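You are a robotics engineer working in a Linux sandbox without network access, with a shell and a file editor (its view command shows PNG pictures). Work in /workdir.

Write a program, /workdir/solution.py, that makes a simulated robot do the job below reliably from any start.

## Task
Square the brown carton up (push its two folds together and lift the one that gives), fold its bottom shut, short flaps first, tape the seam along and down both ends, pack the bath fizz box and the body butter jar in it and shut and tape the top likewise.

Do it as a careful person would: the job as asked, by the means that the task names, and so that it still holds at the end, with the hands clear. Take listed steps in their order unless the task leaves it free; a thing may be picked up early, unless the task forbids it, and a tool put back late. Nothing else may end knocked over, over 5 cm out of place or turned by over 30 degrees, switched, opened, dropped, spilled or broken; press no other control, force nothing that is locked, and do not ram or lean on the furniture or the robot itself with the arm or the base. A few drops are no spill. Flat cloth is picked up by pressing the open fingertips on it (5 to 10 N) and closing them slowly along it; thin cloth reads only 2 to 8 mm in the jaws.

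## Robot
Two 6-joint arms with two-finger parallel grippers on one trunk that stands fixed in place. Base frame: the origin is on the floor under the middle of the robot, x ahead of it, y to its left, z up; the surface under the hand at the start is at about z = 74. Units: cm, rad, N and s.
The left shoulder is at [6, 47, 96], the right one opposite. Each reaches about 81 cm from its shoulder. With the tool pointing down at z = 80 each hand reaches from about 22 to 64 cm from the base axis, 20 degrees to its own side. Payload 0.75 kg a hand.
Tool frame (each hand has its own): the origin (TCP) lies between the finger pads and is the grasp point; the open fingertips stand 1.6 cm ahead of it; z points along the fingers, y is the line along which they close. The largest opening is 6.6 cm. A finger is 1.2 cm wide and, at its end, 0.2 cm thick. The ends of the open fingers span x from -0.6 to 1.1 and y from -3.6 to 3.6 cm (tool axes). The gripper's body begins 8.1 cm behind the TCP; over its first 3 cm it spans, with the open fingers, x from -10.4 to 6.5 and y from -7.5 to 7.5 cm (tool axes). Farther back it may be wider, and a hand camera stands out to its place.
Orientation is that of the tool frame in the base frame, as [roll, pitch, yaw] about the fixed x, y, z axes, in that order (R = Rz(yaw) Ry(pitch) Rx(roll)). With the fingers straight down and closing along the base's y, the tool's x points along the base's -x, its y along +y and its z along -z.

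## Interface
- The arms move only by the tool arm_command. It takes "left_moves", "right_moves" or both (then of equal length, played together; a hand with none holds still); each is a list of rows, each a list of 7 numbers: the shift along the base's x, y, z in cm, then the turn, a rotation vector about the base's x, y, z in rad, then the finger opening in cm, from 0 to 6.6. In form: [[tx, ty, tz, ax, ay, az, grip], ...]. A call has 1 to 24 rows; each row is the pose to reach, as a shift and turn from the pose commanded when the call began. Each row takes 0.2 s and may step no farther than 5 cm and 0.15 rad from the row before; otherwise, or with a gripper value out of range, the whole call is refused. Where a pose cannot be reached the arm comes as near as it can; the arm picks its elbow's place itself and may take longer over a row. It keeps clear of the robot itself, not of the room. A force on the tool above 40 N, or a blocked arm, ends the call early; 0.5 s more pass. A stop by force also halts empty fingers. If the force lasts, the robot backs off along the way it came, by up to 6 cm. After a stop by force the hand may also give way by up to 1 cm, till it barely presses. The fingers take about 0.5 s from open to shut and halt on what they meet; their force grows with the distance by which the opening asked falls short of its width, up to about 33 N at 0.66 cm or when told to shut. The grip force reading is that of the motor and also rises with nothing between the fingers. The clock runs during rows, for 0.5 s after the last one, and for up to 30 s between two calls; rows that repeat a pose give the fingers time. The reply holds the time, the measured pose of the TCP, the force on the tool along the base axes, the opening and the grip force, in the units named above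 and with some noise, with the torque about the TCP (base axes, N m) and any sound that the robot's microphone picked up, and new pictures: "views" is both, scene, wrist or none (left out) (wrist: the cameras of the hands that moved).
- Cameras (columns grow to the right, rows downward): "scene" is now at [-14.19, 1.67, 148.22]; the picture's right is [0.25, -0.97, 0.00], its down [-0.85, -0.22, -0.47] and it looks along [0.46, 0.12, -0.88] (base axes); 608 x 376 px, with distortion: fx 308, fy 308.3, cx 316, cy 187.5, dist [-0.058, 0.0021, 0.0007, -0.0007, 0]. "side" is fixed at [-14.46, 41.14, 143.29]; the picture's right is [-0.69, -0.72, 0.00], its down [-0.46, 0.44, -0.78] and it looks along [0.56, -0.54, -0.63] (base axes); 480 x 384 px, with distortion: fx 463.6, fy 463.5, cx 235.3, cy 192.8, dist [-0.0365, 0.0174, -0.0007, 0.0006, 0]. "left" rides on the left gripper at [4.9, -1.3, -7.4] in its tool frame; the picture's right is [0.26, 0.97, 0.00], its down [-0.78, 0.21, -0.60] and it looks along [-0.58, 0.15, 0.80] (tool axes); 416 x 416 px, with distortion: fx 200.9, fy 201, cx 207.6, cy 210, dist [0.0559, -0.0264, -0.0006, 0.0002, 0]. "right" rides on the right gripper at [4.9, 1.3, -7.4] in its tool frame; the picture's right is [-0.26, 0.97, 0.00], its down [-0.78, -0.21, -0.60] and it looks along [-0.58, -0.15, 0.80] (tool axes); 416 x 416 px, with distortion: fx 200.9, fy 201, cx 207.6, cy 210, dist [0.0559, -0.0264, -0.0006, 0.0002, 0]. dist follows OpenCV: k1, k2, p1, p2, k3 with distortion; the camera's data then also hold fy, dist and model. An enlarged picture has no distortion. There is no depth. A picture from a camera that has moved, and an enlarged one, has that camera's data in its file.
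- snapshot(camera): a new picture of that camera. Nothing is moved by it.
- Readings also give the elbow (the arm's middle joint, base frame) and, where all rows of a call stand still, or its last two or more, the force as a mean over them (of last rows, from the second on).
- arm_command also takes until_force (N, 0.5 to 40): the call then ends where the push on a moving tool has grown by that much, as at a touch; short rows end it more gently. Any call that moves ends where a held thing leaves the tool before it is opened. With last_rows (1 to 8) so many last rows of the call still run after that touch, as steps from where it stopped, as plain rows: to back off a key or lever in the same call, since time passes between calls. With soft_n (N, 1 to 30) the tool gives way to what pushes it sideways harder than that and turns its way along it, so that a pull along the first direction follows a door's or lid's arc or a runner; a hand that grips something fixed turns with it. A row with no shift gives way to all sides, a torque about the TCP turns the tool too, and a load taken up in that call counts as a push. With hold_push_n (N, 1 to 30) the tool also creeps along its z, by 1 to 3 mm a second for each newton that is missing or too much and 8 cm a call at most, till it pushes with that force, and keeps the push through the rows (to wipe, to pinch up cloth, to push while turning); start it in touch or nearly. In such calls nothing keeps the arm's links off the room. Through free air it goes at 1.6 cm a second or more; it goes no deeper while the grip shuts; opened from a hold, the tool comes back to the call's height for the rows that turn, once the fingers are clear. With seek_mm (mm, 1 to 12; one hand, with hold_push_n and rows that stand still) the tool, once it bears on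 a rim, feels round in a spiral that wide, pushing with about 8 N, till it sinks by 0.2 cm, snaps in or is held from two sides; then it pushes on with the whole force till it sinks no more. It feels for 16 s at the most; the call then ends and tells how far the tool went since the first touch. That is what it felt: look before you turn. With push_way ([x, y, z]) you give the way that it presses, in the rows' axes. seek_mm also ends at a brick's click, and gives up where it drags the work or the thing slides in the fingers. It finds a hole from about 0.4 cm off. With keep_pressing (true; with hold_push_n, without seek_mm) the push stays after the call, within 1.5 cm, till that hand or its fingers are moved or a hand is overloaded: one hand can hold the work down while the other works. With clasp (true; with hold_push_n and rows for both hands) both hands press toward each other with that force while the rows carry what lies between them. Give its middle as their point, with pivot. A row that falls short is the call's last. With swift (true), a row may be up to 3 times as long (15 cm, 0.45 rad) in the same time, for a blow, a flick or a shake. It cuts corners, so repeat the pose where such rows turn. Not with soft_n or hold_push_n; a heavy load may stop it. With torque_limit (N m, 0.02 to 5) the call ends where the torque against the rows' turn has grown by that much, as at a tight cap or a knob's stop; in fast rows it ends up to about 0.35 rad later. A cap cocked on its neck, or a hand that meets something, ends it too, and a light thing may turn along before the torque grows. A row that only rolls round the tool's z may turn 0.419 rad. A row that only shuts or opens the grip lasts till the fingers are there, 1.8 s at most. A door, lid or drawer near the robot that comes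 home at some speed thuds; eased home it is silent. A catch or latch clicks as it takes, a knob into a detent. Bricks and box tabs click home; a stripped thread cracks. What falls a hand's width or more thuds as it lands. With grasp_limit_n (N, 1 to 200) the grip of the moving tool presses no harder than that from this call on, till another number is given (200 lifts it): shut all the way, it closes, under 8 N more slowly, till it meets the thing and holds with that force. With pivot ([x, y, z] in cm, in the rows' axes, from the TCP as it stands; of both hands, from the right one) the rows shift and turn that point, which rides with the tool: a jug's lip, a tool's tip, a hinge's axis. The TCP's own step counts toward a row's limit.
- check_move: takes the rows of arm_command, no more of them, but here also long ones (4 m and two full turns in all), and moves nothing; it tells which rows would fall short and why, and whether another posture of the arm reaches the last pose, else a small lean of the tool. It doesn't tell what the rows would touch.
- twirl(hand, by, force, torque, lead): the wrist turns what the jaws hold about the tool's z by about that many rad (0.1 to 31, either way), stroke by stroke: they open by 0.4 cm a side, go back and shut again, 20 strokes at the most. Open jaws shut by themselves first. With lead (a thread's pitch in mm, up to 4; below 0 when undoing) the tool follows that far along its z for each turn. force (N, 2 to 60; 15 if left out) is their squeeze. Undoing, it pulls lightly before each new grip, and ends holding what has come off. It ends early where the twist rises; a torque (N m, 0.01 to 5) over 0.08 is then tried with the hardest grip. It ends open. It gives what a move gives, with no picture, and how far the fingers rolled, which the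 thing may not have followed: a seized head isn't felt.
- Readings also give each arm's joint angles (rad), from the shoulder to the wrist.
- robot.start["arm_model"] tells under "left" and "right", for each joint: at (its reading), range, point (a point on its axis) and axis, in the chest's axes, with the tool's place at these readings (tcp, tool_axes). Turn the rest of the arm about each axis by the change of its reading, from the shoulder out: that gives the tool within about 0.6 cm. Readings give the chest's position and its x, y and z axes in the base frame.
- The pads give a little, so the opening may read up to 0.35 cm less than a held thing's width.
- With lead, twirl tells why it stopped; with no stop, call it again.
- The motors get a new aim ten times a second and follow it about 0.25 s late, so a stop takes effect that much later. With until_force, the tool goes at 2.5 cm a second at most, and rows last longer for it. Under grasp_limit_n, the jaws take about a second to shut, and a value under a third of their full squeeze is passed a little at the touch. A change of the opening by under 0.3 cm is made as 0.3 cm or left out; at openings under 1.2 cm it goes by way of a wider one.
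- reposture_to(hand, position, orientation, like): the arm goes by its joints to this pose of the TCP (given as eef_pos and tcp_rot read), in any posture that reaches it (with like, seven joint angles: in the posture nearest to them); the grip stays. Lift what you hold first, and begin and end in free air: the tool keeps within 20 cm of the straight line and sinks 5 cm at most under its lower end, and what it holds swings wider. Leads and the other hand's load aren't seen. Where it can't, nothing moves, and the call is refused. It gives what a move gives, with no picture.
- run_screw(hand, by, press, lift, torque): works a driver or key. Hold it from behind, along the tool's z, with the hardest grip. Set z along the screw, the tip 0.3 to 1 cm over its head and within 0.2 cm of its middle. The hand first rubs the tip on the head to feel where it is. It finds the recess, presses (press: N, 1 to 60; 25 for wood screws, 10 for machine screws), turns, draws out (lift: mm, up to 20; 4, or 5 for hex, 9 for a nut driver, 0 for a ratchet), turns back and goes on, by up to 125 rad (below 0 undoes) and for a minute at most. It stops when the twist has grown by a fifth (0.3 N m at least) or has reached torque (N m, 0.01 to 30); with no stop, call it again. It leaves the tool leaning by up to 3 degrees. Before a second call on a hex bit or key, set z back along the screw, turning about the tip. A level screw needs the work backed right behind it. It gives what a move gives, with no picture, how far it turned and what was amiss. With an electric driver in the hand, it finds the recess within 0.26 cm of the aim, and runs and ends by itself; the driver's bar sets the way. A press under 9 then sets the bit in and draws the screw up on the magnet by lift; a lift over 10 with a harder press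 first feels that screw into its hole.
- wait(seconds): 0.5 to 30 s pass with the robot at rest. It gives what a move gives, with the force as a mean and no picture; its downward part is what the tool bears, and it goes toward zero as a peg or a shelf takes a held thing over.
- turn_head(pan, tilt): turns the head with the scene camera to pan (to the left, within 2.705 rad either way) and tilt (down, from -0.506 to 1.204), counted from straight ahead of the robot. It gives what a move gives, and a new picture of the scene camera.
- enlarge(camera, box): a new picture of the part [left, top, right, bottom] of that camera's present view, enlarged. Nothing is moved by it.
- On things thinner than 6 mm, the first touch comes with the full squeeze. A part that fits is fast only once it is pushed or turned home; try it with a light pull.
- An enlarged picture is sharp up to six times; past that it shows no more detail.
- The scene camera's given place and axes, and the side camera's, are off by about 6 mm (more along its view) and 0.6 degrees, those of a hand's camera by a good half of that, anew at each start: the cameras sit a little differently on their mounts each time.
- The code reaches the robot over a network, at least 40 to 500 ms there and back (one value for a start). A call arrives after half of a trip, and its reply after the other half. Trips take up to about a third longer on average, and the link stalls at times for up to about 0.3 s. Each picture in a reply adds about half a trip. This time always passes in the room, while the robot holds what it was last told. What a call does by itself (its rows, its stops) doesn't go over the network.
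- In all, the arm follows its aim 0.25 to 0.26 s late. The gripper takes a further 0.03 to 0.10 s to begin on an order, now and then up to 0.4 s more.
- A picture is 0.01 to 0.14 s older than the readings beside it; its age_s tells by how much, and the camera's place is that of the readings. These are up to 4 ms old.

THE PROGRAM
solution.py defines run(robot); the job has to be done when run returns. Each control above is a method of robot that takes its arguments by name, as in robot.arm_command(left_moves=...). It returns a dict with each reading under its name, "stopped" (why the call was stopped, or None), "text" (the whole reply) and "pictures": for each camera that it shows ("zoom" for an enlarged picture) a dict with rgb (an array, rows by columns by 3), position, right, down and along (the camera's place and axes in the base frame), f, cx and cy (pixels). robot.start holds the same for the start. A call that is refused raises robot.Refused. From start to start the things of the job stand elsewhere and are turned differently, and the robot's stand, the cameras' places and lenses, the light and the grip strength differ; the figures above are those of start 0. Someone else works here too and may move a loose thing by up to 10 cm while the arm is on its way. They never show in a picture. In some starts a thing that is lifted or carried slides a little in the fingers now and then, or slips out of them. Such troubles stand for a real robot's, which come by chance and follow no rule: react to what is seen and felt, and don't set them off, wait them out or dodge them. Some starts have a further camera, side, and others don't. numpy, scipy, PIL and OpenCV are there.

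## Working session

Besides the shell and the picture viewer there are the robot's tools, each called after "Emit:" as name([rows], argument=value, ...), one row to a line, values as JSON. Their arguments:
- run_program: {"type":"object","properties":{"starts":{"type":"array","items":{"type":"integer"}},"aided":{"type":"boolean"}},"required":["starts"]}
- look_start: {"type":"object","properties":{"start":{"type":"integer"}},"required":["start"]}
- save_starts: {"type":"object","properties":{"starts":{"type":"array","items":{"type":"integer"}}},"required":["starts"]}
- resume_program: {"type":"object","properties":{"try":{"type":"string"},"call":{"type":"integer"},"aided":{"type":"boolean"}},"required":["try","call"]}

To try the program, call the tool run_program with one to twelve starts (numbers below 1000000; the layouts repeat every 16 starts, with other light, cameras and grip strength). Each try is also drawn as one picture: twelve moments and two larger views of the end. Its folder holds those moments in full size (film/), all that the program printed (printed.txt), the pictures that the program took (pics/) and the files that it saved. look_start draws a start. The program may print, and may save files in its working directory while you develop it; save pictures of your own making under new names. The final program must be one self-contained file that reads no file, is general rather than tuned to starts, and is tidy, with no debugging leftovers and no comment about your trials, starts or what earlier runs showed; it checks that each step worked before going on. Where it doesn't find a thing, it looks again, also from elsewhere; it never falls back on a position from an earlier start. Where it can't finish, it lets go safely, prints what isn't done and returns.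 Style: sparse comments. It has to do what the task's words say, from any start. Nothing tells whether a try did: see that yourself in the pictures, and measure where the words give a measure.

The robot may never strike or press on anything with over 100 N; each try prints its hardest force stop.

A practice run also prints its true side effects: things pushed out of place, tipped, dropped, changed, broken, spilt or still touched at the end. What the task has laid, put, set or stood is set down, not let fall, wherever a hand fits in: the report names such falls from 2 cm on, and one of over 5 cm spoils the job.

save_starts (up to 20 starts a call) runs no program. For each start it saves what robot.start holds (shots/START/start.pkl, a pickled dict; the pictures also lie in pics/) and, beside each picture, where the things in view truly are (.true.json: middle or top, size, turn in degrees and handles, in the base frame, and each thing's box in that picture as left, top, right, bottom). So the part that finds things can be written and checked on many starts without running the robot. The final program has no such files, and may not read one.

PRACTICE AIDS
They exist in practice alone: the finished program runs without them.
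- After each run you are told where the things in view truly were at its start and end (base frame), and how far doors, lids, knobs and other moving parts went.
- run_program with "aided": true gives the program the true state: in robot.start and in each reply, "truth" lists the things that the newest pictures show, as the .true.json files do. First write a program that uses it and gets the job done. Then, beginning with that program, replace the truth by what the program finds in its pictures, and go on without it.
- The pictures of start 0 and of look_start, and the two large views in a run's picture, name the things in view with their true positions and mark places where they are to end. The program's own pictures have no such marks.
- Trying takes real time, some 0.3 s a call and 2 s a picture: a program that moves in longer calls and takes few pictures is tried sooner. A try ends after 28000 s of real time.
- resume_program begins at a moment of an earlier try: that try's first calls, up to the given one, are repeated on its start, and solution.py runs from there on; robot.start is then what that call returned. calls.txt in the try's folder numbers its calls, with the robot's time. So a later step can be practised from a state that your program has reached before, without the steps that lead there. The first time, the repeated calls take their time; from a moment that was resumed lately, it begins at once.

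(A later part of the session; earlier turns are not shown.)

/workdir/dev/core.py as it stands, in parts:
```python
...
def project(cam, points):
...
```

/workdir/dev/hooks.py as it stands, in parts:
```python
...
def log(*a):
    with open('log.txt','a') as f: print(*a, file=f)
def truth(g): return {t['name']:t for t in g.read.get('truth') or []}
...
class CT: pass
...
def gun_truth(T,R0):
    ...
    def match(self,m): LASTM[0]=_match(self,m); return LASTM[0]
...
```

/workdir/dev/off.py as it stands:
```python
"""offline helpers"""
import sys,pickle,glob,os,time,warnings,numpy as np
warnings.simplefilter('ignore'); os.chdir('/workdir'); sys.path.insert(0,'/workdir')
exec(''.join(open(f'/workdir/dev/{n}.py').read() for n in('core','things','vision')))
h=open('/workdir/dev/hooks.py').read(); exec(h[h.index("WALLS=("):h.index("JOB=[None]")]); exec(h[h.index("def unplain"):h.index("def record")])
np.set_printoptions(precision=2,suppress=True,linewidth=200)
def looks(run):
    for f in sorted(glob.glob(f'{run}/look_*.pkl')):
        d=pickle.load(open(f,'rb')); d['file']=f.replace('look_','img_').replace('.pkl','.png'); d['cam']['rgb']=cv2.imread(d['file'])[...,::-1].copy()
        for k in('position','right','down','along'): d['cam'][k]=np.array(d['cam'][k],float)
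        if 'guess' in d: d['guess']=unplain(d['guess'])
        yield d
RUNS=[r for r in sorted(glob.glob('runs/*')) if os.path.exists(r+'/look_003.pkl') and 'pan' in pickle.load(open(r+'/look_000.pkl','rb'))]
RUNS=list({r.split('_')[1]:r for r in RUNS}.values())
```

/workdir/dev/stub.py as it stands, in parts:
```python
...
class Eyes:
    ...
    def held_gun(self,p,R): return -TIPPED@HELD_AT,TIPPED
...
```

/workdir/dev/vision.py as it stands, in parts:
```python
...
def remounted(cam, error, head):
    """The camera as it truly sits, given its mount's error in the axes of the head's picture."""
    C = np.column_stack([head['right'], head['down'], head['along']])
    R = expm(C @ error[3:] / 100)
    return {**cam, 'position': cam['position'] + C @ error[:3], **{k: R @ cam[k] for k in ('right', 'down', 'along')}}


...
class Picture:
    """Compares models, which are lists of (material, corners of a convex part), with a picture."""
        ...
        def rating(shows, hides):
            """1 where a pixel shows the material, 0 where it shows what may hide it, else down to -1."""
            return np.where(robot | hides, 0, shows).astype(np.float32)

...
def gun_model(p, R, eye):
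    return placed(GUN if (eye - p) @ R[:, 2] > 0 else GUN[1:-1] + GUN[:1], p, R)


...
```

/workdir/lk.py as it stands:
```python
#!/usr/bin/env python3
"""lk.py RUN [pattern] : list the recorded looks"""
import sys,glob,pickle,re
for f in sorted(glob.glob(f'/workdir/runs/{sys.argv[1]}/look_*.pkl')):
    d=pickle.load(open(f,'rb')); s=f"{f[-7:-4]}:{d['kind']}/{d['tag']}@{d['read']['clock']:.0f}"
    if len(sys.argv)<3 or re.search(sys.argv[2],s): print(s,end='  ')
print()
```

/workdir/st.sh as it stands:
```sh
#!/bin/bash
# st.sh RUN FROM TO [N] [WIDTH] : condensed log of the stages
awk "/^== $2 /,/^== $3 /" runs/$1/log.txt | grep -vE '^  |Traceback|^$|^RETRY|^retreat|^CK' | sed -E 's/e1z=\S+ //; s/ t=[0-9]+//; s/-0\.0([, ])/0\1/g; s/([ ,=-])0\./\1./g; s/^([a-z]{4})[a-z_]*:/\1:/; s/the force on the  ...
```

```bash
cd /workdir && ./st.sh 069_start24 4 6 32 150; ./lk.py 069_start24 'fold'
```

```text
== 4 fold_short_flaps
SEE carton fold_short_flaps:2 32,-6,-19,1,-49,-47,-0,2 err 0,.2,-.1,-.1 F2,-0,-0,1
fold:3 c=32.1,-6.3 y-19 F[-51 -47 0 1] | l -10.1,3.4,14.3 e=0,-.1,-.1 F=-2,12,-4 | r 13.0,-3.7,11.0 e=0,.1,.1 F=-12,-9,-4 
SEE carton fold_short_flaps:4 32,-6,-19,1,-49,-47,-0,2 err 0,.2,-.2,.0 F2,-0,-0,1
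fold:5 c=32.1,-6.3 y-19 F[-51 -47 0 1] | l -10.2,-.1,1.5 e=-.1,-.1,-.2 F=0,-2,5 | r 13.1,-.2,5.7 e=.0,.1,-.1 F=-10,-7,-1 
fold:6 c=32.1,-6.3 y-19 F[-51 -47 0 1] | l -10.1,.1,1.4 e=.0,.1,-.3 F=3,-13,-2 | r 13.2,-.3,5.5 e=.1,.0,-.3 F=-10,-6,-4 
fold:7 c=32.3,-6.3 y-19 F[-51 -47 0 1] | l -8.5,-.1,1.5 e=-.1,0,.1 F=-6,12,-1 
fold:8 c=32.1,-6.4 y-20 th=84 F[-51 -47 80 1] | r 8.2,.4,-1.1 e=-.2,.1,.5 F=3,3,10 
fold:9 c=32.1,-6.4 y-20 th=84 F[-51 -47 81 1] | l -9.1,.3,7.3 e=-.1,.1,0 F=-0,0,-7 
fold:10 c=33.0,-5.5 y-26 F[-51 -47 82 90] | l -2.9,1.1,2.0 e=-.4,-.3,.3 F=-1,-4,8 
fold:11 c=33.3,-6.0 y-25 F[-51 -47 88 111] | l -.2,1.5,-1.3 e=-.7,-.4,.4 F=-12,16,6 
fold:12 c=33.7,-6.0 y-26 F[-51 -47 88 111] | r 11.0,-7.0,8.9 e=.1,-.1,.0 F=12,6,-1 
fold:13 c=33.7,-6.0 y-26 F[-51 -47 88 111] | r 7.9,-16.6,11.4 e=.0,-.2,.5 F=10,2,2 
SEE carton fold_short_flaps:14 34,-6,-26,0,-50,-46,108,109 err 0,.1,.0,-.9 F1,1,20,-2
== 5 fold_right_flap
SEE carton fold_right_flap:2 34,-6,-26,0,-50,-46,108,109 err 0,.1,.0,-.9 F1,1,20,-2
fold:4 c=33.7,-6.0 y-26 F[-51 -47 88 112] | r 7.2,-16.4,11.4 e=-.1,-.1,.7 F=11,3,3 
fold:5 c=33.7,-6.0 y-26 F[-51 -47 88 112] | r 7.2,-14.8,7.4 e=-.1,.0,.0 F=2,-1,5 
fold:6 c=33.7,-6.0 y-26 F[-51 -47 88 112] | r 7.2,-14.7,7.4 e=0,.1,.0 F=-9,-4,-3 
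fold:7 c=33.7,-6.0 y-26 F[-51 -47 88 112] | r 7.2,-11.7,4.4 e=-.1,0,.0 F=-8,-7,0 
fold:8 c=33.8,-6.0 y-26 F[-51 -47 88 112] | r 7.4,-11.9,4.2 e=.1,-.2,-.1 F=-1,1,0 o=2.0/0 
fold:10 c=33.9,-5.8 y-27 F[-51 32 87 112] | r 7.8,-3.9,5.1 e=.4,-.3,.4 F=-8,-14,2 o=.9/7 
fold:12 c=34.4,-4.5 y-20 th=87 F[-51 16 70 111] | r 7.2,-4.5,4.8 e=.2,-.2,.4 F=13,13,4 
fold:13 c=34.2,-2.3 y-10 th=88 F[-51 -11 52 107] | r 7.1,-6.7,1.6 e=.3,.0,.0 F=2,3,8 
fold:15 c=34.2,-2.3 y-10 th=88 F[-51 -14 57 107] | r 7.2,-6.7,1.0 e=.3,0,.2 F=3,2,8 
SEE carton fold_right_flap:16 34,-2,-11,0,-55,-13,90,90 err 0,0,-.8,-1.6 F-4,1,33,-17
Trouble: the right flap is not down
SEE carton fold_right_flap:2 34,-2,-12,0,-55,-6,90,90 err 0,.1,-.1,0 F-4,0,38,-17
fold:4 c=33.9,-2.6 y-12 F[-51 -6 52 107] | r 7.1,-8.7,14.1 e=-.2,.0,-.3 F=-12,-12,-8 
fold:5 c=33.9,-2.6 y-12 F[-51 -6 52 107] | r 7.1,-8.5,9.9 e=-.1,.0,-.5 F=7,7,5 
fold:6 c=33.9,-2.6 y-12 F[-51 -6 52 107] | r 7.1,-8.6,10.3 e=-.1,0,0 F=-0,0,-8 
fold:7 c=33.9,-2.6 y-12 F[-51 -6 52 107] | r 7.0,-7.9,6.1 e=-.3,.2,0 F=3,3,5 
019:flat/lift_fold:15@85  038:carton/fold_short_flaps:2@274  039:carton/fold_short_flaps:4@279  040:carton/fold_short_flaps:14@300  041:carton/fold_right_flap:2@302  042:carton/fold_right_flap:16@319  043:carton/fold_right_flap:2@327  044:carton/fold_right_flap:16@343  045:carton/fold_right_flap:2@351  046:carton/fold_right_flap:2@356  
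```

```bash
cd /workdir && cat tw.py tp.py; ./tw.py 069_start18; ./tw.py 069_start27; cat runs/069_start22/printed.txt; ls runs/069_start22 | grep -vE '^(img|look|ck)'
```

```text
#!/usr/bin/env python3
"""tw.py RUN.. : roller track on the walls and top"""
import sys,re,glob
for d in sys.argv[1:]:
  for f in sorted(glob.glob(f'/workdir/runs/{d}*/log.txt')):
    st=0; out={}
    for l in open(f):
        if l.startswith('== '): st=int(l.split()[1])
        if st not in(7,18): continue
        m=re.search(r'roller (\S+) d=\S+ lean=(\S+) T=(\S+)',l); h=re.search(r'heard=(.*)',l)
        if l.startswith('RETRY'): out.setdefault(st,[]).append('RETRY')
        if not m: continue
        u,v,z=map(float,m.group(1).split(','))
        near=abs(u)<12.35 and z<2.2 and abs(v)<3
        if near or h:
            s=f'{u:.0f},{v:.1f},{z:.1f}' + (f'/T{float(m.group(3)):.1f}' if abs(u)>11 else '') + ('['+h.group(1).strip().replace('rip','r').replace('snap','S')+']' if h else '')
            out.setdefault(st,[]).append(s.replace('0.','.'))
    for st,o in out.items(): print(f.split('/')[3][-7:],st,' '.join(o))
#!/usr/bin/env python3
"""tp.py RUN.. : montage of the pictures of the taped checks"""
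import sys,glob,pickle,cv2,numpy as np
ims=[]
for d in sys.argv[1:]:
  for r in sorted(glob.glob(f'/workdir/runs/{d}*')):
    for f in sorted(glob.glob(r+'/look_*.pkl')):
        p=pickle.load(open(f,'rb'))
        if p['kind']=='taped' and p['tag'].startswith('tape'):
            im=cv2.resize(cv2.imread(f.replace('look_','img_').replace('.pkl','.png')),(300,300),interpolation=cv2.INTER_AREA); cv2.putText(im,r[-7:],(4,16),0,0.5,(0,0,255),1); ims.append(im)
ims+=[ims[0]*0]*(-len(ims)%4)
cv2.imwrite('/tmp/tp.png',np.vstack([np.hstack(ims[i:i+4]) for i in range(0,len(ims),4)]))
start18 7 12,.6,-4.0/T-.6 12,.4,-2.1/T-.7[r] 12,.4,-2.1/T-.5 12,.4,.6/T-.8[r] 11,.5,1.2/T-.4[r] 11,-.2,1.4/T-.0 11,-.3,1.1/T-1.0 11,-.6,1.3/T-2.0 12,-2.7,.7/T-.9 12,-2.7,.7/T-.9 12,-2.2,.7/T-.9 2,-1.4,1.7 -4,-.9,1.7[S, r] -12,.0,1.4/T.6 -12,.5,1.7/T.3 -8,.2,1.7[S, r] -8,-.3,1.7 -4,-.5,1.6[r] -3,-.6,1.9[r] -2,-.5,1.8 -1,-.5,1.8[r] -1,-.3,1.7 -0,-.6,1.8 -10,-.4,3.1[r] 9,-24.9,2.9[S] RETRY 12,.4,-4.0/T-.6 12,.6,-1.7/T-.7 12,.4,-1.7/T-.5[r] 11,1.0,1.7/T-.3[r] 9,1.3,1.8[r] 12,-.6,1.0/T.1 12,-.5,1.0/T-.9 10,-.8,1.7 7,-.5,1.7[r] 7,-.5,1.7 6,-.4,1.7 -1,.4,1.7[r, r] -8,1.0,1.7[r, r] -14,2.0,3.9/T.4[r] -12,.1,-1.6/T1.1[r] -12,.2,-4.2/T1.1[r] -12,.2,-5.3/T1.0 3,-24.3,1.7[S]
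start27 7 RETRY 12,.2,-4.5/T-.7 12,.3,-2.5/T-1.0[r] 12,.6,.6/T-.8[r] 11,.7,1.1/T-.4 9,.2,1.9 6,.3,1.9[r] 2,.6,1.9[r] 2,.5,1.9 2,.4,1.9 2,.4,1.9 -4,.2,1.9[r, r] -11,-.3,1.4/T.3[r, r] -12,.0,-.9/T.3 -12,-.2,-1.0/T.2 -12,-.3,-2.7/T.2 -12,-.2,-2.5/T.3 -12,-.3,-4.2/T.3 -12,-.2,-4.0/T.3 -20,.9,3.5/T.3[S] RETRY 12,.3,-4.8/T-.9 12,.4,-2.4/T-1.0[r] 12,.5,.3/T-1.0[r] 9,.2,1.9[r] 6,.8,1.9[r] 2,.2,1.9[r] 2,.2,1.9 2,.1,1.9 2,1.1,1.9[r] -4,1.1,1.8[r, r] -11,1.0,1.7[r, r] -12,.7,-2.5/T.8[r] -12,.6,-2.8/T.9 -12,.5,-4.4/T.8[r] -12,.6,-4.8/T.8 -12,.5,-6.2/T.8 -12,.4,-6.2/T.8 2,-18.7,5.5[S]
start27 18 12,.4,-5.1/T-.7[r] 12,.6,-3.0/T-.9[r, S, r] 12,.6,-2.8/T-1.0 12,.3,-.0/T-1.0[r] 9,.4,1.8[r] 6,.2,1.8[r] 2,.4,1.8[r] 3,.4,1.8 3,.4,1.8 2,.4,1.8 -4,.4,1.8[r, r] -11,.3,1.6[r, r] -12,-.3,-2.3/T.8[r] -12,-.1,-2.5/T.8 -12,-.2,-4.1/T.8[r, S, r] -12,-.2,-4.5/T1.0 -12,-.3,-5.8/T.9 -12,-.3,-5.8/T.9 -18,.5,2.2/T.1[S]
retry t=457 pack_box the box is not to be seen
retry t=485 pack_box the left hand cannot reach [ 39. -12.  85.]
retry t=488 pack_box the left hand cannot reach [38. -6. 97.]
FAILED in 11 pack_box Trouble('the left hand cannot reach [38. -6. 97.]')
calls.txt
film
film.png
log.txt
pics
printed.txt
solution.py
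truth.jsonl
```

```bash
cd /workdir && ./st.sh 069_start18 7 8 200 230 | sed -E 's/F\[[^]]*\] //; s/ F=[-0-9,]+//; s/\| roller/R/' | sed -n '8,48p' | cut -c1-170
```

```text
SEE gun_stays take_gun:13 True err 
take:16 c=33.1,-4.4 y-8 | r 10.5,-44.8,-14.3 e=-.1,-.1,0 
take:17 c=33.1,-4.4 y-8 | r 10.4,-44.8,-14.4 e=-.1,0,-.2 o=2.3/12 
take:22 c=33.1,-4.4 y-8 | r 19.1,-42.1,-1.1 e=-.2,0,-.3 o=2.2/13 
take:24 c=33.1,-4.4 y-8 | r 19.3,-42.0,2.2 e=0,.0,.0 o=2.2/12 R 32.5,-40.8,-10.9 d=.5,0,.8 lean=37 T=-.12 f=1,-1,-11 
take:25 c=33.1,-4.4 y-8 | r 19.4,-41.9,3.2 e=.1,.1,.1 o=2.2/32 R 32.5,-41.0,-10.0 d=.4,-.3,.7 lean=37 T=-.10 f=-0,0,-12 
take:27 c=33.1,-4.4 y-8 | r 11.8,-38.2,17.8 e=.1,.0,.2 o=2.2/33 R 25.2,-36.8,4.7 d=.6,-.4,.7 lean=38 T=-.09 f=1,-0,-11 
swin:4 c=33.1,-4.4 y-8 | r 11.5,-38.2,17.8 e=-.1,.1,.2 o=2.2/33 R 11.9,-51.7,4.8 d=1.4,-.6,.8 lean=13 T=-.09 f=3,1,-8 
SEE carton pin:2 33,-4,-9,0,90,88,90,90 err .0,-.1,-.4,0 F4,-2,0,nan
SEE carton pin:9 33,-4,-9,0,90,90,90,90 err .1,-.1,-.4,0 F4,0,0,nan
tape:48 c=33.1,-4.4 y-8 | r 14.4,-22.8,23.7 e=.1,-.1,-.2 o=2.2/33 R 13.0,-24.8,4.7 d=1.1,-.6,-.3 lean=6 T=.35 f=-11,-5,-11 
SEE held_gun tape:49  err .1,.2,-.2 grip -.5,-.1,.1 rot 0,-1,3
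tape:50 c=33.1,-4.4 y-8 | r 17.1,1.5,14.1 e=.3,.3,-.3 o=2.2/32 R 15.0,1.0,-4.7 d=.2,.8,.4 lean=4 T=.32 f=-2,-2,-2 
tape:51 c=33.1,-4.4 y-8 | r 17.0,1.4,14.0 e=.3,.1,-.4 o=2.2/33 R 14.7,.9,-4.9 d=.1,.9,.3 lean=4 T=-.09 f=13,13,-3 
SEE held_gun tape:51  err -1.3,-.6,-.6 grip -.9,.1,.4 rot -0,-1,0
tape:51 c=33.1,-4.4 y-8 | r 16.6,1.2,14.1 e=.1,.0,-.6 o=2.2/33 R 15.3,.3,-4.8 d=1.3,.2,.8 lean=7 T=.46 f=17,15,1 
tape:51 c=33.1,-4.4 y-8 | r 16.4,1.1,14.6 e=-.1,0,0 o=2.2/32 R 15.2,.6,-4.3 d=1.2,.4,.8 lean=7 T=.38 f=18,16,1 
tape:53 c=33.1,-4.4 y-8 | r 13.0,1.2,14.9 e=.6,-.4,.4 o=2.2/33 R 12.0,.6,-4.0 d=1.8,.4,.7 lean=8 T=-.63 f=17,12,-1 
tape:53 c=33.1,-4.4 y-8 | r 12.8,1.0,16.8 e=.4,-.5,.1 o=2.2/33 R 12.1,.4,-2.1 d=2.1,.5,.7 lean=9 T=-.73 f=1,-3,-11  heard=rip
tape:53 c=33.1,-4.4 y-8 | r 12.7,1.0,16.8 e=.8,-.6,.1 o=2.2/33 R 12.0,.4,-2.1 d=2.1,.5,.7 lean=9 T=-.52 f=20,14,1 
tape:53 c=33.0,-4.4 y-8 | r 12.4,.9,19.6 e=.6,-.6,-.1 o=2.2/34 R 12.0,.4,.6 d=2.4,.6,.7 lean=9 T=-.75 f=-8,-12,-10  heard=rip
tape:53 c=33.0,-4.4 y-8 | r 11.8,.9,20.1 e=.5,-.6,.4 o=2.2/33 R 11.4,.5,1.2 d=2.3,.4,.7 lean=9 T=-.36 f=19,15,4  heard=rip
tape:54 c=33.0,-4.4 y-8 | r 12.6,.8,23.4 e=-.4,.1,-.1 o=2.2/32 R 12.9,.4,4.6 d=1.8,.7,.9 lean=12 T=.09 f=2,1,-10 
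SEE held_gun tape:55  err -1.7,-.4,-.8 grip -.8,.1,.5 rot 0,-1,1
tape:56 c=33.0,-4.4 y-8 | r 11.1,.7,22.9 e=-.3,.1,.1 o=2.2/33 R 10.1,.4,4.1 d=1.5,.5,.6 lean=8 T=-.10 f=16,17,4 
tape:57 c=33.0,-4.4 y-8 | r 11.9,.3,20.4 e=.2,-.4,1.0 o=2.2/32 R 11.2,-.2,1.4 d=1.6,.0,.6 lean=9 T=-.03 f=13,11,3 
tape:57 c=33.0,-4.4 y-8 | r 10.2,-.1,20.1 e=.8,-.9,1.5 o=2.3/33 R 11.3,-.3,1.1 d=3.0,.2,.6 lean=14 T=-1.03 f=17,13,6 
tape:57 c=32.5,-4.9 y-11 th=92 | r 8.0,.7,19.9 e=1.7,-1.3,1.7 o=2.5/34 R 11.3,-.6,1.3 d=4.5,-.7,1.0 lean=20 T=-2.01 f=20,13,6 
tape:60 c=28.4,-2.4 y-4 th=92 | l -2.3,-1.4,2.8 e=-.7,-.3,.1 R 12.0,-2.7,.7 d=3.3,-.6,.4 lean=14 T=-.91 f=11,5,2 
tape:61 c=28.4,-2.4 y-4 th=92 | l 6.3,3.5,2.9 e=.0,.1,-.1 R 12.0,-2.7,.7 d=3.3,-.6,.4 lean=14 T=-.95 f=11,6,0 
tape:62 c=28.5,-2.7 y-5 th=92 | l 6.6,3.5,1.3 e=.4,-.3,2.5 R 12.0,-2.2,.7 d=3.2,-.5,.4 lean=14 T=-.88 f=11,7,3 
tape:63 c=28.5,-2.8 y-5 th=92 | r 3.4,-.6,20.6 e=-.2,-.3,2.4 o=2.2/33 R 2.2,-1.4,1.7 d=.8,-1.1,.6 lean=8 T=.12 f=7,9,9 
tape:63 c=28.5,-2.8 y-5 th=92 | r -3.8,-.1,20.4 e=-.2,-.3,1.5 o=2.2/32 R -4.1,-.9,1.7 d=.8,-.7,.9 lean=11 T=.17 f=6,11,6  heard=snap, rip
tape:64 c=28.5,-2.8 y-5 th=92 | r -16.1,.7,19.6 e=-.2,-.2,-.3 o=2.2/33 R -10.3,-.6,2.7 d=-.8,.2,1.6 lean=32 T=.42 f=3,-8,-6 
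tape:66 c=28.5,-2.8 y-5 th=92 | r -24.3,1.4,13.1 e=-.1,-.1,0 o=2.2/33 R -11.9,.0,1.4 d=-2.3,.5,1.1 lean=61 T=.60 f=7,-11,-5 
tape:67 c=28.5,-2.8 y-5 th=92 | r -24.3,1.6,13.1 e=-.2,.1,0 o=2.2/33 R -11.6,.5,1.7 d=-2.2,.7,1.3 lean=62 T=.31 f=-1,-1,-0 
SEE held_gun tape:67  err -.2,-.4,-.3 grip 1.8,.0,.7 rot -2,-0,-1
tape:67 c=28.5,-2.8 y-5 th=92 | r -21.4,.8,12.6 e=-.1,.1,1.1 o=2.2/33 R -8.3,.2,1.7 d=.1,.4,.2 lean=65 T=-.50 f=-8,11,-1  heard=snap, rip
tape:67 c=28.5,-2.8 y-5 th=92 | r -21.1,.6,12.3 e=.2,-.1,.9 o=2.2/33 R -7.7,-.3,1.7 d=.4,.5,.6 lean=66 T=-.69 f=3,-7,4 
tape:68 c=28.5,-2.8 y-5 th=92 | r -17.2,.4,12.2 e=.2,.2,.8 o=2.2/33 R -3.9,-.5,1.6 d=.4,.4,.6 lean=66 T=-.83 f=-6,10,1  heard=rip
tape:68 c=28.5,-2.8 y-5 th=92 | r -16.4,.3,12.3 e=.1,.1,.8 o=2.2/33 R -3.0,-.6,1.9 d=.6,.3,.8 lean=66 T=-.82 f=-7,10,1  heard=rip
```

```bash
cd /workdir && ./st.sh 069_start27 7 8 200 230 | sed -E 's/F\[[^]]*\] //; s/ F=[-0-9,]+//; s/\| roller/R/' | grep -nE 'STOP|held|-12\.|-11\.|-13\.|-14\.|Dropped|Stopped' | head -40 | cut -c1-175
```

```text
9:take:16 c=32.4,-6.6 y-14 | r 14.8,-41.4,-14.3 e=-.1,-.1,0 
10:take:17 c=32.4,-6.6 y-14 | r 14.7,-41.4,-14.5 e=-.3,-.1,-.3 o=2.4/14 
11:take:22 c=32.4,-6.6 y-14 | r 16.7,-40.7,-9.1 e=.0,0,.0  STOP row 5 (right hand): the held thing left the tool; the commanded pose is now the
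12:Stopped: stopped in row 5 (right hand): the held thing left the tool; the commanded pose is now the measured one
20:take:16 c=32.4,-6.6 y-14 | r 15.5,-40.8,-14.4 e=0,.1,-.2 
21:take:17 c=32.4,-6.6 y-14 | r 15.5,-40.8,-14.6 e=0,.0,-.3 o=2.4/14 
30:SEE held_gun tape:49  err .5,-.2,-.3 grip .6,0,-.3 rot 1,1,1
33:SEE held_gun tape:51  err .1,-.4,-.4 grip .5,0,-.3 rot 1,1,-0
41:SEE held_gun tape:55  err -.3,0,-.5 grip .2,.0,-.2 rot -0,1,-0
50:tape:63 c=32.4,-6.5 y-14 | r -8.9,1.2,19.6 e=-.3,-.3,1.3 o=2.2/28 R -11.2,-.3,1.4 d=-.7,-.6,.4 lean=4 T=.35 f=2,7,2  heard=rip, rip
54:SEE held_gun tape:67  err .7,-.5,1.0 grip .4,.0,-.4 rot 1,-3,0
55:tape:67 c=32.4,-6.6 y-14 | r -27.6,1.6,12.2 e=0,.1,.1 o=2.2/28 R -14.2,.1,-.8 d=-.7,.3,-.9 lean=58 T=.28 f=-10,11,-5 
56:tape:67 c=32.4,-6.6 y-14 | r -27.3,1.3,12.0 e=.1,-.2,-.1 o=2.2/27 R -13.9,-.4,-1.0 d=-.7,.3,-1.0 lean=58 T=.38 f=-1,2,-4 
57:tape:68 c=34.2,-7.0 y-13 | r -25.2,1.8,12.2 e=.1,0,.1 o=2.2/28 R -12.0,.0,-.9 d=-.8,.3,-1.0 lean=58 T=.31 f=-9,12,-6 
58:tape:68 c=34.8,-7.2 y-13 | r -25.2,1.6,12.1 e=-.1,-.1,.1 o=2.2/28 R -12.0,-.2,-1.0 d=-.7,.2,-1.0 lean=58 T=.25 f=-9,11,-6 
59:tape:68 c=35.0,-7.2 y-13 | r -25.4,1.7,10.4 e=0,.1,-.1 o=2.2/28 R -12.2,-.3,-2.7 d=-.9,.1,-1.2 lean=57 T=.23 f=-2,1,0 
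60:tape:68 c=35.6,-7.4 y-13 | r -25.2,1.7,10.7 e=-.1,-.1,.1 o=2.2/27 R -12.0,-.2,-2.5 d=-.8,.2,-1.1 lean=58 T=.34 f=-9,11,-7 
61:tape:68 c=35.8,-7.4 y-13 | r -25.3,1.7,9.0 e=.0,0,-.2 o=2.2/27 R -12.0,-.3,-4.2 d=-.8,.1,-1.1 lean=58 T=.28 f=-3,2,2 
62:tape:68 c=36.4,-7.5 y-13 | r -25.2,1.7,9.1 e=-.1,0,0 o=2.2/27 R -12.0,-.2,-4.0 d=-.8,.1,-1.0 lean=58 T=.27 f=-9,11,-6 
65:tape:71 c=36.3,-7.5 y-13 | l -13.8,24.3,18.6 e=.1,-.7,3.0 R -20.2,.9,3.5 d=-1.0,.6,-.7 lean=42 T=.26 f=-1,1,-11 
66:tape:71 c=36.3,-7.5 y-13 | l -14.2,25.0,15.8 e=-.1,0,.2 R -20.2,.9,3.5 d=-1.0,.6,-.7 lean=42 T=.24 f=-1,1,-11 
68:SEE held_gun tape:73  err .3,.0,-.2 grip -.1,.0,-.3 rot 1,0,0
79:SEE held_gun tape:49  err .2,-.1,-.1 grip 0,.0,-.3 rot 1,1,0
82:SEE held_gun tape:51  err .3,-.4,-.2 grip -.1,.0,-.4 rot -0,0,-0
89:SEE held_gun tape:55  err -.1,-.4,-.3 grip -.4,.0,-.3 rot 1,-0,-0
102:SEE held_gun tape:67  err .9,-.2,1.4 grip -.2,0,-.5 rot 1,-3,1
103:tape:67 c=36.1,-8.5 y-13 | r -27.9,2.2,12.5 e=.0,-.1,.2 o=2.2/27 R -14.2,.4,-1.2 d=-.9,.2,-1.3 lean=57 T=.28 f=-9,11,-6 
104:tape:67 c=36.1,-8.5 y-13 | r -27.9,2.1,12.4 e=0,-.1,.1 o=2.2/28 R -14.2,.4,-1.3 d=-.9,.2,-1.3 lean=57 T=.25 f=-3,4,-2 
105:tape:68 c=36.2,-8.5 y-12 | r -24.7,2.2,12.4 e=-.7,.1,.1 o=2.2/28 R -12.1,.7,-2.5 d=-1.7,.2,-2.1 lean=52 T=.82 f=-11,11,-5  heard=rip
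106:tape:68 c=36.3,-8.5 y-12 | r -24.4,2.2,12.4 e=-.7,.2,.1 o=2.2/28 R -12.1,.6,-2.8 d=-2.0,.0,-2.4 lean=51 T=.88 f=-13,10,-4 
107:tape:68 c=36.3,-8.5 y-12 | r -24.4,2.3,10.8 e=-.6,.2,.0 o=2.2/28 R -12.2,.5,-4.4 d=-2.1,.0,-2.5 lean=51 T=.84 f=-7,1,1  heard=rip
108:tape:68 c=36.3,-8.5 y-12 | r -24.2,2.3,10.6 e=-.7,.3,-.2 o=2.3/28 R -12.1,.6,-4.8 d=-2.3,.0,-2.7 lean=50 T=.85 f=-9,7,-3 
109:tape:68 c=36.3,-8.5 y-12 | r -24.0,2.2,9.3 e=-.6,.1,-.1 o=2.3/28 R -12.2,.5,-6.2 d=-2.4,-.1,-2.8 lean=49 T=.85 f=-7,0,2 
110:tape:68 c=36.3,-8.5 y-12 | r -24.0,2.2,9.3 e=-.8,.2,-.1 o=2.3/28 R -12.0,.4,-6.2 d=-2.3,-.2,-2.8 lean=50 T=.84 f=-11,7,-4 
113:tape:71 c=36.4,-7.9 y-12 | l -14.1,25.7,16.4 e=.0,.2,.8 R -18.5,.6,2.1 d=-3.1,.4,-2.1 lean=35 T=.29 f=-1,1,-11 
115:SEE held_gun tape:73  err .3,.1,-.1 grip -.4,.1,-.3 rot 0,0,-2
```

```bash
cd /workdir && for d in runs/06[89]_*; do echo -n "$(basename $d) "; grep -E '^tape:62 ' $d/log.txt | sed -E 's/.*\| l (\S+) e=(\S+) F=(\S+).*/\1 e\2 F\3 |/' | tr '\n' ' '; echo; done; echo; grep -h '^tape:57' runs/06[89]*/log.txt | sed -E 's/.*T=(\S+).*/\1/' | sort -n | awk '{a[NR]=$1} END{print a[1],a[2],a[3],a[4],a[5],a[6],a[int(NR/2)],a[NR],NR}'; grep -hE 'SEE held_gun tape:(51|55)' runs/06[89]*/log.txt | awk '{print $5}' | tr '\n' ' '; echo; grep -hE 'SEE held_gun tape:(67)' runs/06[89]*/log.txt | awk '{print $5}' | tr '\n' ' '
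```

```text
068_start16 1.2,5.0,0.8 e-0.1,-0.5,1.9 F-2,1,19 | 1.5,5.0,0.7 e0.4,-0.2,1.9 F-2,6,21 | 
068_start19 1.5,5.3,-0.7 e0.1,-0.1,0.5 F2,-1,9 | 1.0,5.5,-0.7 e0.0,0.1,0.5 F3,-1,8 | 
068_start21 1.1,5.1,1.0 e-0.1,-0.5,2.1 F-6,6,18 | 1.5,5.1,1.0 e0.3,-0.2,2.2 F-11,16,22 | 
068_start22 1.2,5.0,1.5 e0.2,-0.6,2.6 F-0,-0,22 | 
068_start26 0.8,5.4,0.3 e-0.0,-0.2,1.4 F0,2,15 | 1.2,5.1,0.2 e0.2,-0.2,1.4 F-4,8,18 | 
068_start28 1.2,5.2,0.7 e-0.0,-0.5,1.9 F0,-0,19 | 1.5,5.3,0.6 e0.3,-0.2,1.8 F-0,4,19 | 
069_start18 6.6,3.5,1.3 e0.4,-0.3,2.5 F1,3,23 | 1.6,5.1,1.2 e0.1,-0.4,2.3 F-1,3,23 | 
069_start20 1.2,4.9,0.2 e-0.1,-0.4,1.3 F0,0,17 | 1.4,5.0,0.2 e0.1,-0.2,1.4 F-7,10,17 | 
069_start22 1.2,5.1,1.6 e0.1,-0.6,2.7 F0,2,22 | 
069_start23 
069_start24 
069_start27 1.5,4.7,1.3 e0.3,-0.6,2.5 F2,-4,5 | 1.1,5.2,1.0 e-0.1,-0.6,2.1 F5,-5,22 | 1.3,5.3,1.0 e0.3,-0.1,2.2 F-16,18,22 | 
069_start29 0.9,5.3,0.6 e-0.1,-0.4,1.8 F-0,1,19 | 
069_start30 1.3,5.3,0.8 e0.1,-0.4,1.9 F-1,2,17 | 1.3,5.2,0.7 e0.2,-0.2,1.9 F-4,9,19 | 

-2.01 -1.03 -0.93 -0.75 -0.03 -0.02 0.30 0.55 66
-0.5,-0.3,-0.5 -0.6,-0.7,-0.6 -0.6,-0.1,-0.6 -1.1,-0.4,-0.8 0.3,-0.0,-0.3 -0.9,0.1,-0.3 0.5,-0.1,-0.2 -0.4,-0.3,-0.3 0.5,-0.6,-0.2 0.1,-0.4,-0.1 0.5,-0.2,-0.2 0.0,-0.4,-0.2 -0.4,-0.3,-0.6 -0.8,-0.6,-0.8 -0.3,-0.1,-0.5 -0.8,-0.2,-0.4 -0.4,-0.5,-0.6 -0.7,0.0,-0.6 0.4,-0.1,-0.3 -0.1,-0.1,-0.4 0.2,-0.1,-0.2 -0.5,-0.1,-0.5 -1.3,-0.6,-0.6 -1.7,-0.4,-0.8 -1.4,0.3,-0.7 -2.3,-0.0,-0.9 0.5,-0.3,-0.2 -0.1,-0.2,-0.1 0.4,-0.3,-0.1 0.1,-0.1,-0.2 -0.3,-0.6,-0.7 -0.7,-0.3,-0.8 0.1,-0.4,-0.4 -0.3,-0.0,-0.5 0.3,-0.4,-0.2 -0.1,-0.4,-0.3 0.4,-0.4,-0.3 -0.5,-0.1,-0.4 0.2,0.3,-0.3 -0.4,0.0,-0.4 0.0,-0.2,-0.2 -0.9,-0.2,-0.2 0.1,-0.0,-0.1 -0.8,-0.3,-0.3 
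0.0,-0.3,0.0 0.1,-0.2,0.5 0.6,-0.3,-0.0 0.2,0.1,-0.1 0.7,-0.6,0.4 0.6,-0.1,0.2 -0.2,-0.1,0.5 0.4,-0.3,0.1 0.2,-0.1,0.1 0.3,-0.5,1.7 0.4,-0.1,1.3 -0.2,-0.4,-0.3 -0.2,1.0,-0.2 0.5,-0.1,0.6 0.6,0.1,-0.2 -0.1,0.0,0.6 0.7,-0.5,1.0 0.9,-0.2,1.4 0.5,-0.0,0.9 0.2,0.3,1.2 0.6,-0.1,0.8 0.4,0.1,0.5 
```

```bash
cd /workdir && ./lk.py 069_start18 held; cat > dev/hg.py <<'E'
exec(open('/workdir/dev/off.py').read())
ims=[]
for a in sys.argv[1:]:
    run,ns=a.split(':')
    for d in looks('runs/'+run):
        if str(int(d['file'][-7:-4])) not in ns.split(','): continue
        head={k:np.array(v) for k,v in d['head'].items()}; cam=remounted(d['cam'],d['error'],head); pic=Picture(cam,d['table']['scene'])
        e=Eyes(None); e.head=head; e.zoom=lambda *a:pic; p,R=d['args']; r=e.held_gun(p,R)
        im=d['cam']['rgb'].copy()
        for (o,G),col in(((p+R@r[0],R@r[1]),(255,0,255)),(gun_truth(d['truth'],R@r[1]),(0,255,255))):
            for m,c in gun_model(o,G,head['position']):
                if m: cv2.polylines(im,[cv2.convexHull(project(cam,c).astype(np.int32))],True,col,1)
        rt=np.dstack([pic.rating['red'],pic.rating['tape'],0*pic.light-1])*127+128
        ims.append(np.hstack([cv2.resize(im,(560,560)),cv2.resize(rt.astype(np.uint8),(560,560))]))
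cv2.imwrite('/tmp/hg.png',np.vstack(ims)[...,::-1])
E
```

```text
038:held_gun/tape:49@297  039:held_gun/tape:51@302  040:held_gun/tape:55@314  041:held_gun/tape:67@343  042:held_gun/tape:73@364  046:held_gun/tape:49@386  047:held_gun/tape:51@391  048:held_gun/tape:55@404  049:held_gun/tape:67@432  050:held_gun/tape:73@451  
```

```bash
cd /workdir && python3 - <<'E'
import json,numpy as np
np.set_printoptions(precision=2,suppress=True)
for run,lo,hi in(('069_start27',275,330),('068_start28',0,0)):
    L=[json.loads(l) for l in open(f'runs/{run}/truth.jsonl')]
    for i,d in enumerate(L):
        if d['r'].get('stopped'):
            for e in L[i-1:i+3]:
                print(run,e['tag'],round(e['t']),'L',np.array(e['r']['left_eef_pos']),'sent',np.array(e['sent']['left'][0]),'F',e['r']['left_force'],(e['r']['stopped'] or '')[:150])
E
python3 dev/hg.py 069_start18:39,48
```

```text
069_start27 take_gun:17 297 L [25.44 -4.44 92.19] sent [25.31 -4.01 90.88] F [0.1, -10.9, 19.1] 
069_start27 take_gun:22 302 L [25.45 -4.47 92.29] sent [25.31 -4.01 90.88] F [-1.1, -4.2, 5.0] stopped in row 5 (right hand): the held thing left the tool; the commanded pose is now the measured one
069_start27 retreat:-764 303 L [25.45 -4.48 92.3 ] sent [25.31 -4.01 90.88] F [0.0, -4.5, 4.3] 
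069_start27 retreat:-763 306 L [25.46 -4.48 92.3 ] sent [25.31 -4.01 90.88] F [-0.3, -5.0, 5.0] 
068_start28 lay_gun_down:5 386 L [ 27.84  20.01 107.32] sent [ 27.5   20.49 108.49] F [7.9, -10.2, 3.8] 
068_start28 lay_gun_down:6 388 L [ 27.8   19.98 107.32] sent [ 27.5   20.49 108.49] F [0.6, -0.7, -0.2] stopped in row 4 (right hand): the held thing left the tool; the commanded pose is now the measured one
068_start28 retreat:-764 389 L [ 27.8   19.98 107.32] sent [ 27.5   20.49 108.49] F [-0.8, -0.8, 0.8] 
068_start28 retreat:-763 391 L [ 27.8   19.98 107.32] sent [ 27.5   20.49 108.49] F [0.2, -0.5, 0.6] 
```

View /tmp/hg.png

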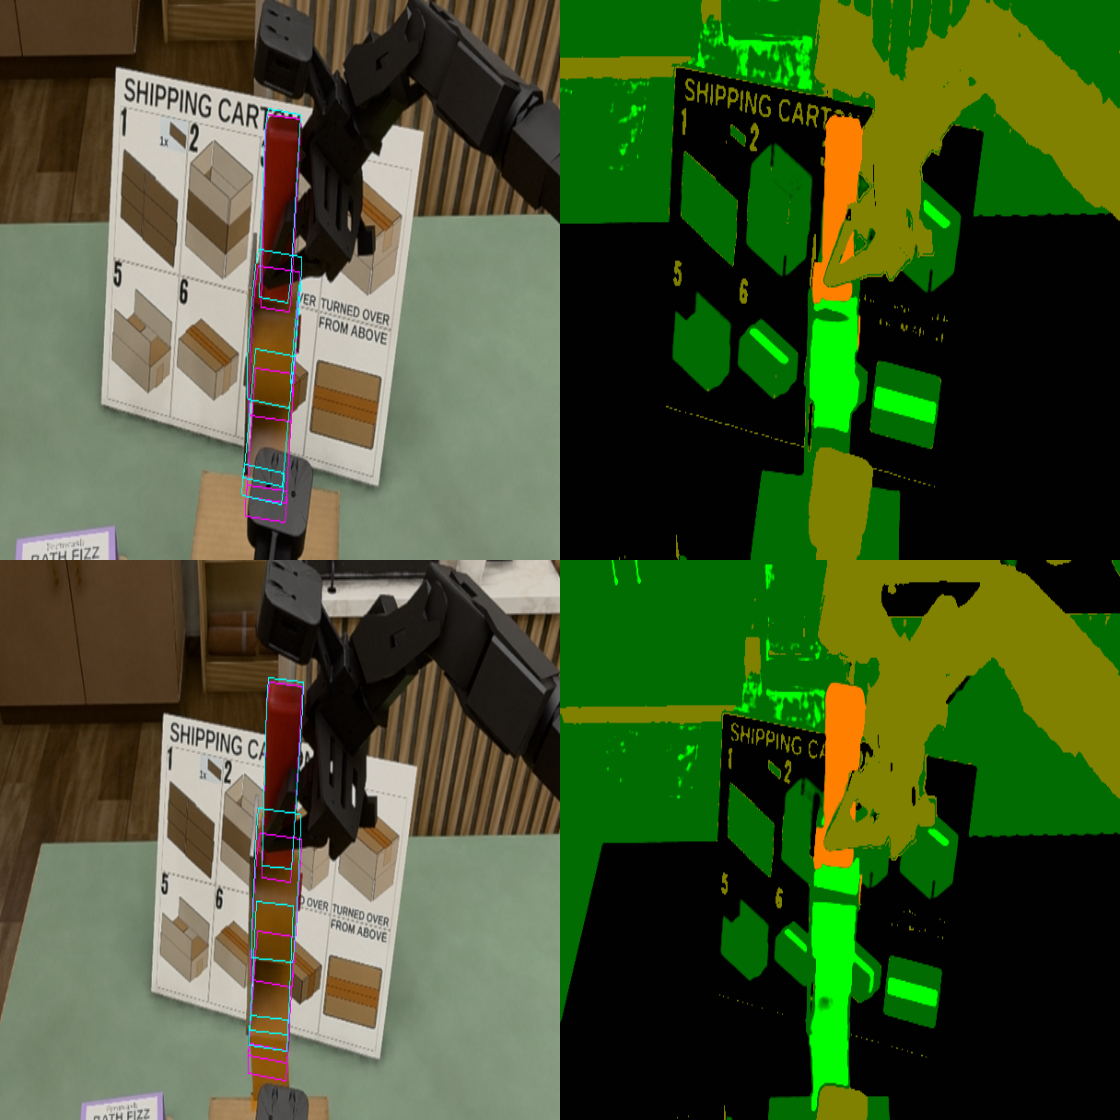

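```bash
cd /workdir && ./st.sh 069_start29 12 13 40 190 | sed -E 's/F\[[^]]*\] //' | cut -c1-165; echo; for d in runs/06[89]_*; do awk '/^== 12 /,/^== 13 /' $d/log.txt | grep -E '^(pack:1[89]|release)' | sed -E 's/.*\| l (\S+) e=(\S+).*box (\S+) t\S+ \| jar (\S+) (t\S+).*/l\1 jar\4 \5;/' | tr '\n' ' ' | cut -c1-170; echo; done
```

```text
== 12 pack_jar
SEE carton pack:1 40,-5,-24,0,-50,-47,2,2 err .1,.1,.5,-2.5 F-1,0,1,1
SEE packed pack:11 NONE err 
SEE good pack:14  err .1,.0,.0
pick:7 c=39.6,-5.5 y-24 th=88 | l -11.0,30.3,13.0 e=0,-.1,-.2 F=0,-1,5 
pick:8 c=39.6,-5.5 y-24 th=88 | l -12.6,28.1,-.2 e=-.2,-.2,-.1 F=2,-2,4 
pick:9 c=39.6,-5.5 y-24 th=88 | l -12.6,28.3,-.4 e=-.1,-.1,-.3 F=4,-6,-2 
SEE close_up pick:10  err 1.0,.5,-.2
pick:12 c=39.6,-5.5 y-24 th=88 | l -11.4,28.9,-.5 e=.2,-.4,.2 F=-7,6,3 
pick:13 c=39.6,-5.5 y-24 th=88 | l -11.9,29.3,-.7 e=0,.2,0 F=1,-0,3 
pick:14 c=39.6,-5.5 y-24 th=88 | l -10.1,31.3,-4.1 e=.2,0,.1 F=-7,5,4 
pick:15 c=39.6,-5.5 y-24 th=88 | l -10.0,31.3,-4.0 e=.4,0,.1 F=-2,3,3 o=5.5/12 
pick:20 c=39.6,-5.5 y-24 th=88 | l -10.4,31.3,13.3 e=0,.2,.1 F=0,0,-8 o=5.5/11 
pack:15 c=39.6,-5.5 y-24 th=88 | l 6.7,4.5,13.1 e=-.1,.2,-.4 F=-13,21,-7 o=5.5/12 | box -2.9,-2.2,-5.2 t0 | jar 4.8,4.3,12.5 t0 
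pack:16 c=39.6,-5.5 y-24 th=88 | l 7.0,4.5,13.7 e=.1,.0,.1 F=-13,21,-5 o=5.5/11 | box -2.9,-2.2,-5.2 t0 | jar 5.1,4.4,13.1 t1 
SEE carton pack:17 40,-5,-24,0,-50,-47,2,2 err .1,.1,.5,-2.5 F-1,0,nan,1
pack:18 c=39.6,-5.5 y-24 th=88 | l 7.0,2.4,.6 e=-.2,.3,-1.1 F=-10,18,2 o=5.5/12 | box -2.9,-2.2,-5.2 t0 | jar 5.0,2.2,.0 t3 
pack:19 c=38.1,-5.0 y-24 th=88 | l 9.3,2.1,-4.4 e=.1,-.2,-.1 F=1,-5,1 o=5.4/12 | box -3.1,-2.3,-5.2 t0 | jar 6.6,1.9,-3.8 t56 
rele:2 c=38.2,-4.9 y-23 th=88 | l 9.3,1.8,-4.3 e=.1,-.2,0 F=-14,20,2 
pack:21 c=38.3,-4.8 y-23 th=88 | l 9.2,1.6,2.8 e=.2,-.3,1.1 F=-0,1,-7 | box -3.2,-2.4,-5.2 t0 | jar 6.6,1.7,-3.9 t59 
pack:22 c=38.3,-4.8 y-23 th=88 | l 8.1,3.6,12.7 e=.1,-.3,1.0 F=-1,-0,-6 | box -3.2,-2.4,-5.2 t0 | jar 6.6,1.7,-3.9 t59 
pack:23 c=38.3,-4.8 y-23 th=88 | l -19.5,18.9,23.9 e=-.3,.3,.9 F=6,-8,2 | box -3.2,-2.4,-5.2 t0 | jar 6.6,1.7,-3.9 t59 
SEE carton pack:24 38,-5,-22,0,-50,-47,2,2 err .1,.1,.5,-2.5 F-1,0,1,1
SEE packed pack:25  err 1.2,.1,-3.2
== 13 make_room

l7.4,1.9,1.0 jar6.3,2.0,0.3 t2; l8.1,1.6,-4.1 jar7.0,1.6,-4.8 t1; release:2 t=571 c=35.3,-3.8,78.5 y-16 th=90 F[-50 -50 0 0] | l 8.2,1.5,-4.2 e=0.3,-0.4,0.1 F=-10,17,3  

l7.3,2.0,1.4 jar5.9,2.3,1.1 t4; l7.3,1.3,-4.2 jar5.9,1.7,-4.5 t4; release:2 t=609 c=40.0,-4.7,78.5 y-22 th=92 F[-46 -50 -0 0] | l 7.3,0.7,-4.2 e=-0.2,-0.2,0.1 F=-0,-2,4  

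l7.7,1.9,1.4 jar6.7,1.5,1.0 t1; l8.0,1.9,-4.6 jar6.8,1.5,-4.9 t1; release:2 t=719 c=39.1,-6.1,78.5 y-18 th=90 F[-51 -50 -0 0] | l 8.0,1.9,-4.7 e=0.1,-0.1,-0.4 F=-13,22,4 


l7.4,1.8,1.5 jar6.2,2.5,1.0 t2; l7.5,1.6,-4.3 jar6.4,2.3,-4.9 t1; release:2 t=536 c=37.3,-3.0,78.5 y-16 th=90 F[-49 -48 0 -0] | l 7.5,1.0,-4.3 e=-0.0,-0.0,-0.0 F=-6,8,5  

l7.2,2.1,1.2 jar6.5,2.3,0.5 t0; l7.6,1.9,-4.2 jar6.9,2.1,-4.9 t1; release:2 t=582 c=38.2,-3.8,78.5 y-20 th=87 F[-49 -48 -0 -1] | l 7.7,1.4,-4.4 e=0.0,-0.2,-0.1 F=-7,11,4 


l7.6,2.0,1.4 jar6.2,1.5,1.1 t2; l7.7,2.0,-4.6 jar6.3,1.5,-4.9 t2; release:2 t=612 c=37.3,-6.0,78.5 y-20 th=89 F[-47 -50 0 0] | l 7.7,1.9,-4.6 e=-0.1,0.0,-0.3 F=-12,19,3  




l7.4,1.8,1.3 jar6.9,1.6,0.4 t1; l7.8,1.7,-4.0 jar7.2,1.4,-4.8 t1; release:2 t=698 c=36.6,-4.5,78.6 y-20 th=90 F[-49 -51 -0 0] | l 7.8,1.7,-4.2 e=0.1,-0.1,0.0 F=-10,15,2  

l7.0,2.4,0.6 jar5.0,2.2,0.0 t3; l9.3,2.1,-4.4 jar6.6,1.9,-3.8 t56; release:2 t=537 c=38.2,-4.9,78.5 y-23 th=88 F[-49 -47 1 0] | l 9.3,1.8,-4.3 e=0.1,-0.2,-0.0 F=-14,20,2 

l7.7,2.0,1.8 jar7.0,2.0,1.1 t1; l7.5,1.9,-4.4 jar6.7,1.9,-5.0 t0; release:2 t=521 c=38.1,-7.0,78.5 y-24 th=88 F[-49 -48 1 -1] | l 7.2,1.5,-5.3 e=-0.1,0.3,-1.0 F=-11,18,6 
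```

```bash
cd /workdir && python3 - <<'E'
import re,glob
for f in sorted(glob.glob('runs/06[789]*/log.txt')):
    last=None; out=[]
    for l in open(f):
        m=re.match(r'tape:(\d+) .*\| r \S+ e=(\S+) .*roller (\S+) d=(\S+) lean=\S+ T=(\S+)',l)
        if not m: continue
        n=int(m.group(1)); e,r,d=[[float(x) for x in m.group(k).split(',')] for k in(2,3,4)]; T=float(m.group(5))
        cmd=r[0]-d[0]-e[0]
        if abs(r[0])<13 and r[0]>10 and T<-0.2 and r[2]<1.5 and n in(51,52,53): last=(cmd,T,r[2])
        elif last and r[2]>2.5: out.append(f'uf={last[0]:.1f} T={last[1]:.2f} z={last[2]:.1f} off={r[0]-11.5:.1f}'); last=None
    if out: print(f[5:16],' | '.join(out))
E
```

```text
067_start17 uf=9.5 T=-0.66 z=0.3 off=0.5 | uf=8.7 T=-0.72 z=0.9 off=0.3 | uf=9.7 T=-0.87 z=-0.3 off=0.1
067_start19 uf=10.0 T=-0.83 z=0.1 off=0.4 | uf=10.3 T=-0.97 z=0.3 off=0.3
067_start25 uf=9.7 T=-0.74 z=-0.2 off=0.0 | uf=9.6 T=-0.97 z=-0.3 off=0.0 | uf=9.2 T=-0.60 z=1.3 off=-0.1
067_start26 uf=8.9 T=-0.58 z=1.2 off=0.5 | uf=9.2 T=-0.48 z=1.4 off=0.1
067_start28 uf=9.8 T=-1.01 z=0.5 off=-0.1 | uf=9.8 T=-1.01 z=-0.0 off=-0.2 | uf=9.6 T=-0.64 z=-0.0 off=0.3 | uf=9.3 T=-0.70 z=-0.4 off=0.5 | uf=9.5 T=-0.61 z=-0.4 off=0.3
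068_start16 uf=8.8 T=-0.62 z=1.2 off=0.9 | uf=8.8 T=-0.35 z=1.3 off=0.8
068_start19 uf=10.0 T=-0.82 z=-0.1 off=0.5 | uf=9.6 T=-0.67 z=0.0 off=0.3
068_start21 uf=9.5 T=-0.51 z=0.7 off=-0.1 | uf=9.8 T=-1.08 z=-0.3 off=-0.4
068_start22 uf=9.1 T=-0.53 z=-0.2 off=0.0
068_start26 uf=9.4 T=-0.69 z=-2.1 off=0.4 | uf=9.4 T=-0.66 z=-2.1 off=0.5
068_start28 uf=9.7 T=-1.15 z=-0.2 off=-0.3 | uf=9.8 T=-0.54 z=0.3 off=0.3
069_start18 uf=8.6 T=-0.36 z=1.2 off=1.4 | uf=9.0 T=-0.51 z=-1.7 off=1.5
069_start20 uf=9.2 T=-0.55 z=0.8 off=-0.1 | uf=9.7 T=-0.97 z=-0.4 off=-0.1
069_start22 uf=9.1 T=-0.27 z=1.1 off=0.1
069_start27 uf=9.2 T=-0.41 z=1.1 off=-0.2 | uf=9.9 T=-0.99 z=0.3 off=0.0 | uf=9.9 T=-0.99 z=-0.0 off=0.1
069_start29 uf=9.6 T=-1.03 z=0.7 off=-0.4
069_start30 uf=9.7 T=-0.71 z=0.8 off=0.5 | uf=9.8 T=-1.09 z=-0.3 off=0.2
```

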